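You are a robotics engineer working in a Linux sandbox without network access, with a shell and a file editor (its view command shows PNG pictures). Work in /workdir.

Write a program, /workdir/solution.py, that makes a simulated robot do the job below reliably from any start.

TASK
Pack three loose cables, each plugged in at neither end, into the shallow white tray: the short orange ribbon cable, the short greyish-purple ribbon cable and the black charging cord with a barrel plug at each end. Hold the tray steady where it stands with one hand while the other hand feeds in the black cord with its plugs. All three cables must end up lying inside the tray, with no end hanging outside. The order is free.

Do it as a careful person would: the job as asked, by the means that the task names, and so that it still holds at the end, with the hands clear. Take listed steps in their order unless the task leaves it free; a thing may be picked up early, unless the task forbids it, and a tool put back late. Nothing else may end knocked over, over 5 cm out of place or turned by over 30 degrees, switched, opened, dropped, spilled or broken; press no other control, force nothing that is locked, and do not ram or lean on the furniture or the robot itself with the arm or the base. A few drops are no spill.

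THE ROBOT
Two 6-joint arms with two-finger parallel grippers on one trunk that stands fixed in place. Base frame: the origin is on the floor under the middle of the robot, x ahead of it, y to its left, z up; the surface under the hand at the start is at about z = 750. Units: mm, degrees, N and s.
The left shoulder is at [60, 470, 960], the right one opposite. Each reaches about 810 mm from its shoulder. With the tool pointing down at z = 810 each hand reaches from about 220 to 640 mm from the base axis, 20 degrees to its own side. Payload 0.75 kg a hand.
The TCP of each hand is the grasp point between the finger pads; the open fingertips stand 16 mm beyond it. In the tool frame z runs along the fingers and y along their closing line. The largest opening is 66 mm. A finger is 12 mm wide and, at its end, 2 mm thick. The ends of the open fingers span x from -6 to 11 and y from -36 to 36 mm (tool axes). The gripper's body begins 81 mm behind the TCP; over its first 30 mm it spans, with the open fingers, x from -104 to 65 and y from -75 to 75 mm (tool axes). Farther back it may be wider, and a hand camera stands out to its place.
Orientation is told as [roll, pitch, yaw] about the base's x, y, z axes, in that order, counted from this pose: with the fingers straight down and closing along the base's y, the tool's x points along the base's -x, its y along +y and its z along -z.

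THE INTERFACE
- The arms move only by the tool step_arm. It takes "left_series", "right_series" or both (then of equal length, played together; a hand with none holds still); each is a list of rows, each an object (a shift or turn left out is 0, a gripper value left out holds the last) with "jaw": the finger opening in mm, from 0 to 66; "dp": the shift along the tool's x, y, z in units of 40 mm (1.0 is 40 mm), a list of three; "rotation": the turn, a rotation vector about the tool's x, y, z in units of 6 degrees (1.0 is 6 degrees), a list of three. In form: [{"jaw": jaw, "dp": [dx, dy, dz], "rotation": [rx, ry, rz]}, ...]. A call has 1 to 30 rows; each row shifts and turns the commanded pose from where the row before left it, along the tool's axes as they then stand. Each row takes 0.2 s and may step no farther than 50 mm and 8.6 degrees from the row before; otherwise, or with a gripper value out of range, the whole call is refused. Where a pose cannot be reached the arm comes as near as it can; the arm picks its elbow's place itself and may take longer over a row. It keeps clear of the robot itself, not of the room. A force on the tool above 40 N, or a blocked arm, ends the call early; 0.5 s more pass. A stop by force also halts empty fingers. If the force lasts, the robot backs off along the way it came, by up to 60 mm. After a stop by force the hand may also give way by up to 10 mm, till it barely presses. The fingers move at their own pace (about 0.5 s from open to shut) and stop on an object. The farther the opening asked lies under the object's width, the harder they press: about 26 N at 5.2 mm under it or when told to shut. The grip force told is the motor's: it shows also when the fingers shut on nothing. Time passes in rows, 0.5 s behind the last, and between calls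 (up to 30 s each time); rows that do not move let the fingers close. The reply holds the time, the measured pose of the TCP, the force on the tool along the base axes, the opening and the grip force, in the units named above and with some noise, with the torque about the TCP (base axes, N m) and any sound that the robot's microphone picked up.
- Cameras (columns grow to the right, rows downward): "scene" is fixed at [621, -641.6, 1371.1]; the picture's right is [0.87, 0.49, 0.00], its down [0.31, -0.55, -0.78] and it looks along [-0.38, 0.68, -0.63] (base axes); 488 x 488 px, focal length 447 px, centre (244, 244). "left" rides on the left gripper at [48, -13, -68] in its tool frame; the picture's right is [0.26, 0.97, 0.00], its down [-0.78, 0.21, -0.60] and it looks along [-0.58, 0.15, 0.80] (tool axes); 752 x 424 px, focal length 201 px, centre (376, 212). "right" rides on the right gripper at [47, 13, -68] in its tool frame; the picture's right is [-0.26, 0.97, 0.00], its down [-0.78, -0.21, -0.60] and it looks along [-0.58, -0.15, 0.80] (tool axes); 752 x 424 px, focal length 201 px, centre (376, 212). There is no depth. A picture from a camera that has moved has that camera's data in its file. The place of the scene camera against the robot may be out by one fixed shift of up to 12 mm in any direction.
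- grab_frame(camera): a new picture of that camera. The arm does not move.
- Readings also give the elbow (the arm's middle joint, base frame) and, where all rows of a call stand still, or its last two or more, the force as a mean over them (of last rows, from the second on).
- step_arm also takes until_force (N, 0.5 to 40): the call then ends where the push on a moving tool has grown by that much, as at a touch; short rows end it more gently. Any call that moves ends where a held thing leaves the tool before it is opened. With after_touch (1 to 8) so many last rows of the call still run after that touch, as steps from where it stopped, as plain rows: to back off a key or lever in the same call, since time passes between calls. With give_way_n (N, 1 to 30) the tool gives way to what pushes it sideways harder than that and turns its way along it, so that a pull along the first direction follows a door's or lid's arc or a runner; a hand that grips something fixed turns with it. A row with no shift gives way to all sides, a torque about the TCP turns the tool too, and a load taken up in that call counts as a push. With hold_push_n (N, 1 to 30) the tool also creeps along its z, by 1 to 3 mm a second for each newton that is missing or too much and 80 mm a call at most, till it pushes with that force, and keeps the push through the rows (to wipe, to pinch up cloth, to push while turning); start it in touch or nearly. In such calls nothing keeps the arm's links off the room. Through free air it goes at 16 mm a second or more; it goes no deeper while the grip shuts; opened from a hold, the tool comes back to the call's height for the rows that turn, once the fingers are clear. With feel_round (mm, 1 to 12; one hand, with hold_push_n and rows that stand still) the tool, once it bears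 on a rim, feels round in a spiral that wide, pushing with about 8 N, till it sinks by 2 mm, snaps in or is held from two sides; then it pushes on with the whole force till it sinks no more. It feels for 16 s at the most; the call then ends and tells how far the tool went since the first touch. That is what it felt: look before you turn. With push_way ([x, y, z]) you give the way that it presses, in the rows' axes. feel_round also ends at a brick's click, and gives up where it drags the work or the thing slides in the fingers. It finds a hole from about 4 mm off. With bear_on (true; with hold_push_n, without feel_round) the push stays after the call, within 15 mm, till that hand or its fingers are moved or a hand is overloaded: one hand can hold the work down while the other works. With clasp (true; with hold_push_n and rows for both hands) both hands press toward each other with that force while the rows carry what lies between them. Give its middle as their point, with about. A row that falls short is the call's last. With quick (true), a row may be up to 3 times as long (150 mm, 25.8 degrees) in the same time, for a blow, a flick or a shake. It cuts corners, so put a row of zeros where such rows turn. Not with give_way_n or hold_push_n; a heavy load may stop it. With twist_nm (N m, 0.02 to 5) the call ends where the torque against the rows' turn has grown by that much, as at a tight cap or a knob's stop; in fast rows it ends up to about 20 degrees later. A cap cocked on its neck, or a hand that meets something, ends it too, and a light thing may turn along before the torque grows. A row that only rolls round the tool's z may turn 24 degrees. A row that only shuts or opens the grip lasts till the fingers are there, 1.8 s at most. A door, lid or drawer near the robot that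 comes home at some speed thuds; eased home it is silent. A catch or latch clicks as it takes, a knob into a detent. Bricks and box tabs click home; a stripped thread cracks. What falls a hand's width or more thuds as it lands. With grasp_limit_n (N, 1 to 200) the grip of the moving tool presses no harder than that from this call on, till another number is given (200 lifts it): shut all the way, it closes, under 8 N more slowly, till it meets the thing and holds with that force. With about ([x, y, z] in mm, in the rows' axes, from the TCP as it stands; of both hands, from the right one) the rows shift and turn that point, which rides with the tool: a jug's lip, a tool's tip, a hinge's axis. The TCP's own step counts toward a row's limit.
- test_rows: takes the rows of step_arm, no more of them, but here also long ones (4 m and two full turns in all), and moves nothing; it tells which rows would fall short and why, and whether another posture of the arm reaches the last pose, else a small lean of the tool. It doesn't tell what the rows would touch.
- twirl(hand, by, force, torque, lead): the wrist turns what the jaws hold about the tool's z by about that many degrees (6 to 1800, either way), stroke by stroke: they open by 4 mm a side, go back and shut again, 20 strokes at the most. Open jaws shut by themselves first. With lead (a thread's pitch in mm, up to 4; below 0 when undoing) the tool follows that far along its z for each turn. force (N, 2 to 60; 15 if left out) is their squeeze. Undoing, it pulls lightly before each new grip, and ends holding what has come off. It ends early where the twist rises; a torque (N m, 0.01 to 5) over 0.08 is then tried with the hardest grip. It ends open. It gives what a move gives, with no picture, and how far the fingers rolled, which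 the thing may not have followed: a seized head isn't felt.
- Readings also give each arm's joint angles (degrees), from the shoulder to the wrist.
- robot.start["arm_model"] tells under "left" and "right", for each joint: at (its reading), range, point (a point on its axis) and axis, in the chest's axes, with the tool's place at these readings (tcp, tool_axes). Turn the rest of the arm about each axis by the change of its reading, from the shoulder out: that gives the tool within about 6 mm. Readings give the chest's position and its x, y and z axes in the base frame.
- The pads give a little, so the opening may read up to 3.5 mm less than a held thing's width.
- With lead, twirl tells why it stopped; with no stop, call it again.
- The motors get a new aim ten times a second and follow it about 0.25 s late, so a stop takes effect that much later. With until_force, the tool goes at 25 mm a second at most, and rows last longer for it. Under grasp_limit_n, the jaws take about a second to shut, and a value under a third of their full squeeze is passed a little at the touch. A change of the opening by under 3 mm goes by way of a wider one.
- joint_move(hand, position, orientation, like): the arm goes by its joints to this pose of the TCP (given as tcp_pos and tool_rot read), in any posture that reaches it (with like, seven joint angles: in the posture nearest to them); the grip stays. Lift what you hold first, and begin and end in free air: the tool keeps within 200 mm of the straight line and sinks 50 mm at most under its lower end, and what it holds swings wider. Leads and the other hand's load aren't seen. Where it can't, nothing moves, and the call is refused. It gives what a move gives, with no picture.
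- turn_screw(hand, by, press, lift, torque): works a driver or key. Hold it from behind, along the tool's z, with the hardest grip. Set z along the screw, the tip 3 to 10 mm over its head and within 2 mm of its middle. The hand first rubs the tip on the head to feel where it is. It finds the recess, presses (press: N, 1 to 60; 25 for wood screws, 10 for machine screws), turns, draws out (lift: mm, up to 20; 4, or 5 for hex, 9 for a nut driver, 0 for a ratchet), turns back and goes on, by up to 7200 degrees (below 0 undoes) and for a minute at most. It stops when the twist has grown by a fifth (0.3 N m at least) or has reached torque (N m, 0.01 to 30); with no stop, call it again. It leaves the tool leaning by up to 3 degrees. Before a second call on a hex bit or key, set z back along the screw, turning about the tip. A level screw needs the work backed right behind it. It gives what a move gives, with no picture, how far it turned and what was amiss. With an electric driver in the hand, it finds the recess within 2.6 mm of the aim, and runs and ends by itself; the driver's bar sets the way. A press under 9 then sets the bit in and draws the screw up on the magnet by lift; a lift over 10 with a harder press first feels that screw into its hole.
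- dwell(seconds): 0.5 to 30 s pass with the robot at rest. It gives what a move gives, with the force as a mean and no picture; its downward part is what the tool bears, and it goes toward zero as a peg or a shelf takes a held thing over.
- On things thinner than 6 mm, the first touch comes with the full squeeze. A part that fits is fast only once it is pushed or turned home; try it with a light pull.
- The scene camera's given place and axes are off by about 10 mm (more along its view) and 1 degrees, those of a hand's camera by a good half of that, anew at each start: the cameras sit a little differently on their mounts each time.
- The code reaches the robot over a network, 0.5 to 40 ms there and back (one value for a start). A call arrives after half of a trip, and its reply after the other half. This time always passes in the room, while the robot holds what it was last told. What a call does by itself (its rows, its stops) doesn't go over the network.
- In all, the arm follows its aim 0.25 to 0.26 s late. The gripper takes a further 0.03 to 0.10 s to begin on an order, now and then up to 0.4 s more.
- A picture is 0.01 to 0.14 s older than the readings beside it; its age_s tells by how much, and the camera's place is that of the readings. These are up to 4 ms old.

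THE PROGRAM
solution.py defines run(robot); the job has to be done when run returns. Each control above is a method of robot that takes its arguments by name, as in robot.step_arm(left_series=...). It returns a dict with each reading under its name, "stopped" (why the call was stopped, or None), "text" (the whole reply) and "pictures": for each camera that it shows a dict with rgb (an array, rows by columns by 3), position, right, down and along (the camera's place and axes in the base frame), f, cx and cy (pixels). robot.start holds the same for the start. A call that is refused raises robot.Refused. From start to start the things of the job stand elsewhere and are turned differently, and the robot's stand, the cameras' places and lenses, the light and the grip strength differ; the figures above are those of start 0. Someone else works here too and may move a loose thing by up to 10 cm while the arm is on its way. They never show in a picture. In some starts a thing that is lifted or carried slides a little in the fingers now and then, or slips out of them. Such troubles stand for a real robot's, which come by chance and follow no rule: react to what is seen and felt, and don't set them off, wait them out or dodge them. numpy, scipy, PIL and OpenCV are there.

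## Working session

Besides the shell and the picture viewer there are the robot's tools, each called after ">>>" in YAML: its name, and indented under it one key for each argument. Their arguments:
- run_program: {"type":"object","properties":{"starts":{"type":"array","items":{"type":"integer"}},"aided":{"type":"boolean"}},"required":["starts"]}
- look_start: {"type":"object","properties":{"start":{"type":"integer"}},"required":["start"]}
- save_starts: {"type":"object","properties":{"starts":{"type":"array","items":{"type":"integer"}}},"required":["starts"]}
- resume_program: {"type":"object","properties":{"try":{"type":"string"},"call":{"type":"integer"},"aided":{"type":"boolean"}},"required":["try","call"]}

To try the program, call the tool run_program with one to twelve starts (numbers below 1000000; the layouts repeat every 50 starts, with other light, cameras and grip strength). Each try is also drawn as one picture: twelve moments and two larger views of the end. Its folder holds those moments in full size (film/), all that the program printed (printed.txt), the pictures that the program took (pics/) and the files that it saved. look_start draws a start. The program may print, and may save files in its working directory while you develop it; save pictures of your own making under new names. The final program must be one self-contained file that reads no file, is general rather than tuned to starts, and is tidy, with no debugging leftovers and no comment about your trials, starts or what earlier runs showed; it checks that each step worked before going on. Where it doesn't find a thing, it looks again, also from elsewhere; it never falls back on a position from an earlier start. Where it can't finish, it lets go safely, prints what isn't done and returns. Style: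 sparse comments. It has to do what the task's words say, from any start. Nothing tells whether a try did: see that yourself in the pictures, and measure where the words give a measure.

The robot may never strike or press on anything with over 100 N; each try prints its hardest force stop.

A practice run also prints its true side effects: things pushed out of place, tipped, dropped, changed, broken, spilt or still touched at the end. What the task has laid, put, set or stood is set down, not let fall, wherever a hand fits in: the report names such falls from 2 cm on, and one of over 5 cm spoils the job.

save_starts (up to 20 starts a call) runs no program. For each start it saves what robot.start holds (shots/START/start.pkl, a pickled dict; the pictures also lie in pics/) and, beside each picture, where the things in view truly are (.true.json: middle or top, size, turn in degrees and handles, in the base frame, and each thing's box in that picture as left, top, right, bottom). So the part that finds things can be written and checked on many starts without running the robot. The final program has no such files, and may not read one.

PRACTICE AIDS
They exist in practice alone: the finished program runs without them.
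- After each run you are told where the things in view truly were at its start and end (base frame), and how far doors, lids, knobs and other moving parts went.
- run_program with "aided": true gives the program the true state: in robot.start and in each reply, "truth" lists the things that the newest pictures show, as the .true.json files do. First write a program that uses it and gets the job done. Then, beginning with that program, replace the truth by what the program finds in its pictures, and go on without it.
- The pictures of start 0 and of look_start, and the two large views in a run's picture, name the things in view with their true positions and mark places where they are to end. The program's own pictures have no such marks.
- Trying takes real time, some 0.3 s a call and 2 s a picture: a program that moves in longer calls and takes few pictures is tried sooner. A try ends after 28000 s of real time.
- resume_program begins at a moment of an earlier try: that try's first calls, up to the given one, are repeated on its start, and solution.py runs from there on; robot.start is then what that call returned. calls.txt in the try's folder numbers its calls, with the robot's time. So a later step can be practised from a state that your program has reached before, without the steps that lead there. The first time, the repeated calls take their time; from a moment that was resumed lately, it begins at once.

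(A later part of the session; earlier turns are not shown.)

>>> run_program:
  starts: [1,2,7,19]
  aided: true

```text
start 1: the program ran to its end; ended at 627 s after 263 calls; force stops 1, the hardest at 40 N; side effects: none; picture: runs/015_start1/film.png
truly, at the start (base frame, mm): rainbow jumper ribbon middle [346.0, 34.0, 756.0]; cube tray middle [276.0, 219.0, 760.0], turned -75.0 degrees; purple jumper ribbon middle [369.0, 437.0, 754.0]; barrel plug middle [382.0, -16.0, 753.0], turned -148.0 degrees; barrel plug middle [268.0, -123.0, 755.0], turned -37.0 degrees; purple ribbon connector middle [353.0, 407.0, 754.0], turned -90.0 degrees; spare power lead middle [311.0, -4.0, 756.0]; rainbow ribbon connector middle [360.0, 21.0, 751.0], turned -91.0 degrees; white jumper ribbon middle [498.0, 359.0, 771.0]; rainbow ribbon plug middle [360.0, 73.0, 751.0], turned 175.0 degrees; purple ribbon plug middle [353.0, 463.0, 754.0], turned 180.0 degrees; navy ribbon plug middle [503.0, 411.0, 768.0], turned -89.0 degrees; violet ribbon plug middle [510.0, 406.0, 768.0], turned -89.0 degrees; white ribbon connector middle [496.0, 284.0, 753.0], turned -85.0 degrees; white ribbon plug middle [521.0, 409.0, 768.0], turned -89.0 degrees; short capacitor middle [542.0, 403.0, 768.0], turned -89.0 degrees
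truly, at the end (base frame, mm): rainbow jumper ribbon middle [295.0, 232.0, 762.0]; cube tray middle [279.0, 219.0, 760.0], turned -75.0 degrees; purple jumper ribbon middle [295.0, 175.0, 758.0]; barrel plug middle [273.0, 186.0, 758.0], turned -90.0 degrees; barrel plug middle [305.0, 208.0, 758.0], turned 111.0 degrees; white jumper ribbon middle [498.0, 359.0, 771.0]; rainbow ribbon connector middle [277.0, 242.0, 758.0], turned 79.0 degrees; navy ribbon plug middle [503.0, 411.0, 768.0], turned -89.0 degrees; spare power lead middle [276.0, 210.0, 763.0]; white ribbon plug middle [521.0, 409.0, 768.0], turned -89.0 degrees; purple ribbon plug middle [278.0, 198.0, 758.0], turned 179.0 degrees; white ribbon connector middle [496.0, 284.0, 753.0], turned -85.0 degrees; rainbow ribbon plug middle [300.0, 190.0, 757.0], turned 167.0 degrees; short capacitor middle [542.0, 403.0, 768.0], turned -89.0 degrees; grey jumper wire middle [564.0, 428.0, 792.0]; wired breadboard middle [541.0, 388.0, 756.0], turned -89.0 degrees
truly, parts that move: number pad delete key slides from 0 (shut) to 1 (open) mm: -0 at the start, -0 to -0 on the way, -0 at the end; number pad zero key slides from 0 (shut) to 1 (open) mm: -0 at the start, -0 to -0 on the way, -0 at the end; laptop altgr key slides from 0 (shut) to 1 (open) mm: -0 at the start, -0 to -0 on the way, -0 at the end; laptop left key slides from 0 (shut) to 1 (open) mm: -0 at the start, -0 to -0 on the way, -0 at the end; laptop down key slides from 0 (shut) to 1 (open) mm: -0 at the start, -0 to -0 on the way, -0 at the end; laptop right key slides from 0 (shut) to 1 (open) mm: -0 at the start, -0 to -0 on the way, -0 at the end; laptop space key slides from 0 (shut) to 1 (open) mm: -0 at the start, -0 to -0 on the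 way, -0 at the end; laptop dot key slides from 0 (shut) to 1 (open) mm: -0 at the start, -0 to -0 on the way, -0 at the end
Setback: the fingers shut on nothing
TEXT clock: 426.7
left_tcp_pos: [292.8, 477.3, 766.3]
left_tool_rot: [-0.6, -0.8, -129.7]
left_force: [1.3, -2.4, 1.5]
left_mean force: [-1.65, 2.14, 22.29]
left_torque: [0.03, 0.17, -0.06]
left_gripper_width: 11.7
left_grip_force: 0.0
left_joint angles: [-1.9, 11.6, 0.0, 145.3, 0.4, 24.1, -132.1]
left_elbow: [177.4, 474.2, 1243.9]
right_tcp_pos: [270.6, 148.0, 783.1]
right_tool_rot: [-3.4, -55.0, 108.
Setback: stopped in row 1 (left hand): the force on the tool passed its limit at 40 N (the readings are from after the stop); the commanded pose is now the measured one
All three cables lie in the tray.

start 2: the program ran to its end; ended at 6457 s after 1612 calls; force stops 0; side effects: none; picture: runs/015_start2/film.png
truly, at the start (base frame, mm): rainbow jumper ribbon middle [446.0, -16.0, 756.0]; cube tray middle [363.0, 144.0, 760.0], turned 163.0 degrees; purple jumper ribbon middle [469.0, 387.0, 754.0]; barrel plug middle [581.0, -157.0, 753.0], turned -70.0 degrees; barrel plug middle [437.0, -337.0, 753.0], turned -61.0 degrees; spare power lead middle [451.0, -179.0, 753.0]; rainbow ribbon plug middle [460.0, 23.0, 751.0], turned 179.0 degrees; purple ribbon connector middle [453.0, 357.0, 754.0], turned -90.0 degrees; purple ribbon plug middle [453.0, 413.0, 754.0], turned 180.0 degrees; white ribbon connector middle [596.0, 234.0, 753.0], turned -85.0 degrees; white jumper ribbon middle [598.0, 309.0, 771.0]
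truly, at the end (base frame, mm): rainbow jumper ribbon middle [402.0, 129.0, 760.0]; cube tray middle [363.0, 144.0, 760.0], turned 163.0 degrees; purple jumper ribbon middle [273.0, 644.0, 770.0]; barrel plug middle [407.0, 309.0, 753.0], turned -117.0 degrees; barrel plug middle [357.0, 637.0, 754.0], turned 98.0 degrees; spare power lead middle [380.0, 487.0, 753.0]; rainbow ribbon plug middle [373.0, 158.0, 755.0], turned -116.0 degrees; navy ribbon plug middle [603.0, 361.0, 768.0], turned -89.0 degrees; rainbow ribbon connector middle [421.0, 135.0, 755.0], turned -26.0 degrees; white jumper ribbon middle [598.0, 309.0, 771.0]; white ribbon plug middle [621.0, 359.0, 768.0], turned -89.0 degrees; purple ribbon plug middle [253.0, 662.0, 757.0], turned 173.0 degrees; purple ribbon connector middle [277.0, 681.0, 757.0], turned 66.0 degrees; short capacitor middle [642.0, 353.0, 768.0], turned -89.0 degrees; white ribbon connector middle [596.0, 234.0, 753.0], turned -85.0 degrees; wired breadboard middle [641.0, 338.0, 756.0], turned -89.0 degrees
truly, parts that move: number pad delete key slides from 0 (shut) to 1 (open) mm: -0 at the start, -0 to -0 on the way, -0 at the end; number pad send key slides from 0 (shut) to 1 (open) mm: -0 at the start, -0 to -0 on the way, -0 at the end; laptop space key slides from 0 (shut) to 1 (open) mm: -0 at the start, -0 to -0 on the way, -0 at the end; laptop b key slides from 0 (shut) to 1 (open) mm: -0 at the start, -0 to -0 on the way, -0 at the end; laptop v key slides from 0 (shut) to 1 (open) mm: -0 at the start, -0 to -0 on the way, -0 at the end; laptop altgr key slides from 0 (shut) to 1 (open) mm: -0 at the start, -0 to -0 on the way, -0 at the end; laptop left key slides from 0 (shut) to 1 (open) mm: -0 at the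 start, -0 to -0 on the way, -0 at the end; laptop down key slides from 0 (shut) to 1 (open) mm: -0 at the start, -0 to -0 on the way, -0 at the end
Setback: the fingers shut on nothing
Setback: the purple ribbon is not in sight
Setback: the fingers shut on nothing
Setback: the black cord is not in sight
Setback: the black cord is not in sight
Setback: the purple ribbon is not in sight
Setback: something has been moved
Setback: the purple ribbon is not in sight
Setback: something has been moved
Setback: the black cord is not in sight
Setback: the black cord is not in sight
Setback: the purple ribbon is not in sight
Setback: something has been moved
Setback: the purple ribbon is not in sight
Setback: something has been moved
Setback: the black cord is not in sight
Setback: the black cord is not in sight
Setback: the purple ribbon is not in sight
Setback: something has been moved
Setback: the purple ribbon is not in sight
Setback: something has been moved
Setback: the black cord is not in sight
Setback: the black cord is not in sight
Setback: the purple ribbon is not in sight
Not wholly in the tray: the black cord, the purple ribbon

start 7: the program ran to its end; ended at 3084 s after 1402 calls; force stops 3, the hardest at 46 N; side effects: none; picture: runs/015_start7/film.png
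truly, at the start (base frame, mm): rainbow jumper ribbon middle [380.0, -50.0, 760.0]; cube tray middle [280.0, 164.0, 760.0], turned -161.0 degrees; purple jumper ribbon middle [369.0, 337.0, 754.0]; barrel plug middle [435.0, -91.0, 753.0], turned -53.0 degrees; barrel plug middle [331.0, -173.0, 753.0], turned 114.0 degrees; rainbow ribbon connector middle [361.0, -79.0, 752.0], turned -90.0 degrees; spare power lead middle [363.0, -102.0, 753.0]; rainbow ribbon plug middle [360.0, -27.0, 752.0], turned -179.0 degrees; purple ribbon connector middle [353.0, 307.0, 754.0], turned -90.0 degrees; mini screwdriver middle [560.0, -19.0, 756.0], turned -106.0 degrees; white jumper ribbon middle [498.0, 258.0, 771.0]; near silicone mat middle [568.0, -37.0, 752.0], turned -88.0 degrees; navy ribbon plug middle [503.0, 311.0, 768.0], turned -89.0 degrees; small blue cube middle [600.0, -39.0, 772.0], turned -113.0 degrees; violet ribbon plug middle [510.0, 306.0, 768.0], turned -89.0 degrees; white ribbon connector middle [496.0, 183.0, 753.0], turned -85.0 degrees
truly, at the end (base frame, mm): rainbow jumper ribbon middle [246.0, 467.0, 766.0]; cube tray middle [290.0, 156.0, 760.0], turned -162.0 degrees; purple jumper ribbon middle [281.0, 146.0, 760.0]; barrel plug middle [307.0, 148.0, 757.0], turned -164.0 degrees; barrel plug middle [324.0, 120.0, 757.0], turned 3.0 degrees; rainbow ribbon plug middle [240.0, 399.0, 756.0], turned -142.0 degrees; rainbow ribbon connector middle [288.0, 532.0, 756.0], turned 47.0 degrees; navy ribbon plug middle [503.0, 311.0, 768.0], turned -89.0 degrees; white ribbon plug middle [521.0, 309.0, 768.0], turned -89.0 degrees; white jumper ribbon middle [498.0, 258.0, 771.0]; grey jumper wire middle [564.0, 328.0, 792.0]; short capacitor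 middle [542.0, 303.0, 768.0], turned -89.0 degrees; controller board middle [546.0, 342.0, 760.0], turned 91.0 degrees; medium capacitor middle [552.0, 310.0, 769.0], turned -89.0 degrees; number pad zero key middle [551.0, 463.0, 768.0], slid to -0.0 (shut 0.0, open 1.0); number pad delete key middle [559.0, 446.0, 768.0], slid to -0.0 (shut 0.0, open 1.0)
truly, parts that move: laptop right key slides from 0 (shut) to 1 (open) mm: -0 at the start, -0 to -0 on the way, -0 at the end; number pad zero key slides from 0 (shut) to 1 (open) mm: -0 at the start, -0 to -0 on the way, -0 at the end; laptop down key slides from 0 (shut) to 1 (open) mm: -0 at the start, -0 to -0 on the way, -0 at the end; number pad send key slides from 0 (shut) to 1 (open) mm: -0 at the start, -0 to -0 on the way, -0 at the end; number pad delete key slides from 0 (shut) to 1 (open) mm: -0 at the start, -0 to -0 on the way, -0 at the end; laptop left key slides from 0 (shut) to 1 (open) mm: -0 at the start, -0 to -0 on the way, -0 at the end; laptop altgr key slides from 0 (shut) to 1 (open) mm: -0 at the start, -0 to -0 on the way, -0 at the end; laptop end key slides from 0 (shut) to 1 (open) mm: -0 at the start, -0 to -0 on the way, -0 at the end
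: [343.2, -271.3, 943.7]
right_tool_rot: [3.0, -2.6, 19.0]

Setback: stopped in row 1 (left hand): the force on the tool passed its limit at 40 N (the readings are from after the stop); the commanded pose is now the measured one
Setback: the fingers shut on nothing
Setback: the fingers shut on nothing
Setback: the fingers shut on nothing
Setback: the fingers shut on nothing
TEXT clock: 684.8
left_tcp_pos: [391.9, 11.3, 766.3]
left_tool_rot: [-2.0, 8.3, 76.7]
left_force: [5.2, -6.6, -0.9]
left_mean force: [-5.94, 10.15, 12.19]
left_torque: [0.18, 0.03, -0.09]
left_gripper_width: 9.8
left_grip_force: 0.1
left_joint angles: [52.3, 52.2, 0.0, 64.1, 6.2, 57.0, 126.0]
left_elbow: [226.5, 250.0, 1096.9]
right_tcp_pos: [346.2, -270.7, 945.0]
right_tool_rot: [2.8, -2.7, 19.0]
righ
Setback: stopped in row 1 (left hand): the force on the tool passed its limit at 40 N (the readings are from after the stop); the commanded pose is now the measured one
Setback: the orange ribbon is not in the tray
TEXT clock: 985.4
left_tcp_pos: [290.3, 457.9, 766.9]
left_tool_rot: [2.9, -1.2, -109.9]
left_force: [-6.8, 1.6, 6.9]
left_torque: [0.18, -0.3, 0.05]
left_gripper_width: 20.0
left_grip_force: 2.4
left_joint angles: [1.2, 10.1, 0.0, 148.2, 6.1, 19.5, -114.4]
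left_elbow: [172.0, 468.1, 1246.0]
right_tcp_pos: [303.5, 121.2, 782.5]
right_tool_rot: [-1.0, -54.1, 105.2]
right_force: [-3.4, -6.0, 1.1]
right_t
Setback: stopped in row 6 (left hand): the force on the tool passed its limit at 46 N (the readings are from after the stop); the commanded pose is now the measured one
Setback: the fingers shut on nothing
Setback: the fingers shut on nothing
Setback: the fingers shut on nothing
Setback: the fingers shut on nothing
Setback: the fingers shut on nothing
Setback: the fingers shut on nothing
Setback: the fingers shut on nothing
Setback: the orange ribbon is not in the tray
Setback: the fingers shut on nothing
Setback: there is no way to take hold of the black cord
Setback: something has been moved
Setback: the fingers shut on nothing
Setback: the fingers shut on nothing
Setback: the fingers shut on nothing
Setback: the fingers shut on nothing
Setback: the fingers shut on nothing
Setback: the fingers shut on nothing
Setback: the fingers shut on nothing
Setback: the fingers shut on nothing
Setback: the orange ribbon is not in the tray
Setback: the fingers shut on nothing
Setback: the fingers shut on nothing
Setback: the fingers shut on nothing
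Not wholly in the tray: the orange ribbon

start 19: the program ran to its end; ended at 3161 s after 1450 calls; force stops 2, the hardest at 40 N; side effects: none; picture: runs/015_start19/film.png
truly, at the start (base frame, mm): rainbow jumper ribbon middle [396.0, 34.0, 756.0]; cube tray middle [395.0, 253.0, 760.0], turned -20.0 degrees; purple jumper ribbon middle [419.0, 437.0, 754.0]; barrel plug middle [470.0, -39.0, 753.0], turned -74.0 degrees; barrel plug middle [259.0, -190.0, 753.0], turned -107.0 degrees; spare power lead middle [325.0, -39.0, 753.0]; rainbow ribbon connector middle [410.0, 21.0, 751.0], turned -90.0 degrees; rainbow ribbon plug middle [410.0, 73.0, 751.0], turned 177.0 degrees; purple ribbon connector middle [403.0, 407.0, 754.0], turned -90.0 degrees; mini screwdriver middle [610.0, 81.0, 756.0], turned -106.0 degrees; white ribbon connector middle [546.0, 284.0, 753.0], turned -85.0 degrees; near silicone mat middle [618.0, 63.0, 752.0], turned -88.0 degrees; white jumper ribbon middle [548.0, 359.0, 771.0]; small blue cube middle [650.0, 61.0, 772.0], turned -113.0 degrees; purple ribbon plug middle [403.0, 463.0, 754.0], turned 180.0 degrees; short capacitor middle [592.0, 403.0, 768.0], turned -89.0 degrees
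truly, at the end (base frame, mm): rainbow jumper ribbon middle [370.0, 228.0, 760.0]; cube tray middle [389.0, 242.0, 760.0], turned -13.0 degrees; purple jumper ribbon middle [395.0, 275.0, 760.0]; barrel plug middle [392.0, 209.0, 757.0], turned -151.0 degrees; barrel plug middle [388.0, 227.0, 758.0], turned -53.0 degrees; purple ribbon connector middle [352.0, 268.0, 758.0], turned -127.0 degrees; purple ribbon plug middle [369.0, 263.0, 759.0], turned -111.0 degrees; rainbow ribbon plug middle [429.0, 262.0, 770.0], turned -156.0 degrees; rainbow ribbon connector middle [334.0, 216.0, 765.0], turned -74.0 degrees; spare power lead middle [403.0, 234.0, 758.0]; white jumper ribbon middle [548.0, 359.0, 771.0]; navy ribbon plug middle [553.0, 411.0, 768.0], turned -89.0 degrees; violet ribbon plug middle [560.0, 406.0, 768.0], turned -89.0 degrees; white ribbon plug middle [571.0, 409.0, 768.0], turned -89.0 degrees; white ribbon connector middle [546.0, 284.0, 753.0], turned -85.0 degrees; short capacitor middle [592.0, 403.0, 768.0], turned -89.0 degrees
truly, parts that move: number pad delete key slides from 0 (shut) to 1 (open) mm: -0 at the start, -0 to -0 on the way, -0 at the end; number pad send key slides from 0 (shut) to 1 (open) mm: -0 at the start, -0 to -0 on the way, -0 at the end; laptop down key slides from 0 (shut) to 1 (open) mm: -0 at the start, -0 to -0 on the way, -0 at the end; laptop left key slides from 0 (shut) to 1 (open) mm: -0 at the start, -0 to -0 on the way, -0 at the end; laptop space key slides from 0 (shut) to 1 (open) mm: -0 at the start, -0 to -0 on the way, -0 at the end; laptop alt key slides from 0 (shut) to 1 (open) mm: -0 at the start, -0 to -0 on the way, -0 at the end; number pad zero key slides from 0 (shut) to 1 (open)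 mm: -0 at the start, -0 to -0 on the way, -0 at the end; laptop right key slides from 0 (shut) to 1 (open) mm: -0 at the start, -0 to -0 on the way, -0 at the end
tray
Setback: the fingers shut on nothing
Setback: the fingers shut on nothing
Setback: the fingers shut on nothing
Setback: the fingers shut on nothing
Setback: the fingers shut on nothing
TEXT clock: 1498.0
left_tcp_pos: [361.0, -71.1, 786.9]
left_tool_rot: [-4.4, -25.6, -62.4]
left_force: [-7.1, 12.4, 4.7]
left_torque: [0.3, 0.11, -0.07]
left_gripper_width: 0.0
left_grip_force: 25.6
left_joint angles: [59.0, 50.1, 0.0, 67.7, 9.7, 37.3, -10.8]
left_elbow: [201.2, 241.4, 1107.1]
right_tcp_pos: [338.0, -280.4, 947.7]
right_tool_rot: [1.9, 0.1, 16.8]
right_force: [1.8, 0.2, 0.9]
right_torq
Setback: stopped in row 30 (left hand): the held thing left the tool; the commanded pose is now the measured one
Setback: the right hand has missed the rim
TEXT clock: 1918.6
left_tcp_pos: [413.3, 413.3, 766.6]
left_tool_rot: [-1.6, 1.5, 103.2]
left_force: [1.3, -0.7, 4.9]
left_mean force: [-8.26, 1.09, 18.94]
left_torque: [0.02, 0.02, -0.05]
left_gripper_width: 0.3
left_grip_force: 31.0
left_joint angles: [8.7, 23.9, 0.0, 120.5, 1.5, 33.6, 110.7]
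left_elbow: [232.4, 441.5, 1210.5]
right_tcp_pos: [320.9, 218.8, 786.9]
right_tool_rot: [2.7, -56.6, 72.6]
ri
Setback: stopped in row 1 (left hand): the force on the tool passed its limit at 40 N (the readings are from after the stop); the commanded pose is now the measured one
Setback: the fingers shut on nothing
Setback: the fingers shut on nothing
Setback: the fingers shut on nothing
Setback: the fingers shut on nothing
Setback: the fingers shut on nothing
Setback: the fingers shut on nothing
Setback: the fingers shut on nothing
Setback: the fingers shut on nothing
Setback: the orange ribbon is not in the tray
Setback: the fingers shut on nothing
Setback: the fingers shut on nothing
Setback: the fingers shut on nothing
Setback: the fingers shut on nothing
Setback: the fingers shut on nothing
TEXT clock: 2930.1
left_tcp_pos: [494.0, -10.6, 771.6]
left_tool_rot: [9.1, -30.1, -91.5]
left_force: [-1.7, 0.4, 1.0]
left_mean force: [-17.18, 17.54, 11.3]
left_torque: [0.09, 0.13, -0.19]
left_gripper_width: 3.7
left_grip_force: 0.1
left_joint angles: [43.2, 57.5, 0.0, 57.8, 24.4, 39.7, -61.3]
left_elbow: [267.7, 276.0, 1070.1]
right_tcp_pos: [336.8, -281.4, 951.9]
right_tool_rot: [2.3, 0.5, 17.4]
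r
Setback: stopped in row 1 (left hand): the force on the tool passed its limit at 40 N (the readings are from after the stop); the commanded pose is now the measured one
Setback: the fingers shut on nothing
All three cables lie in the tray.
```

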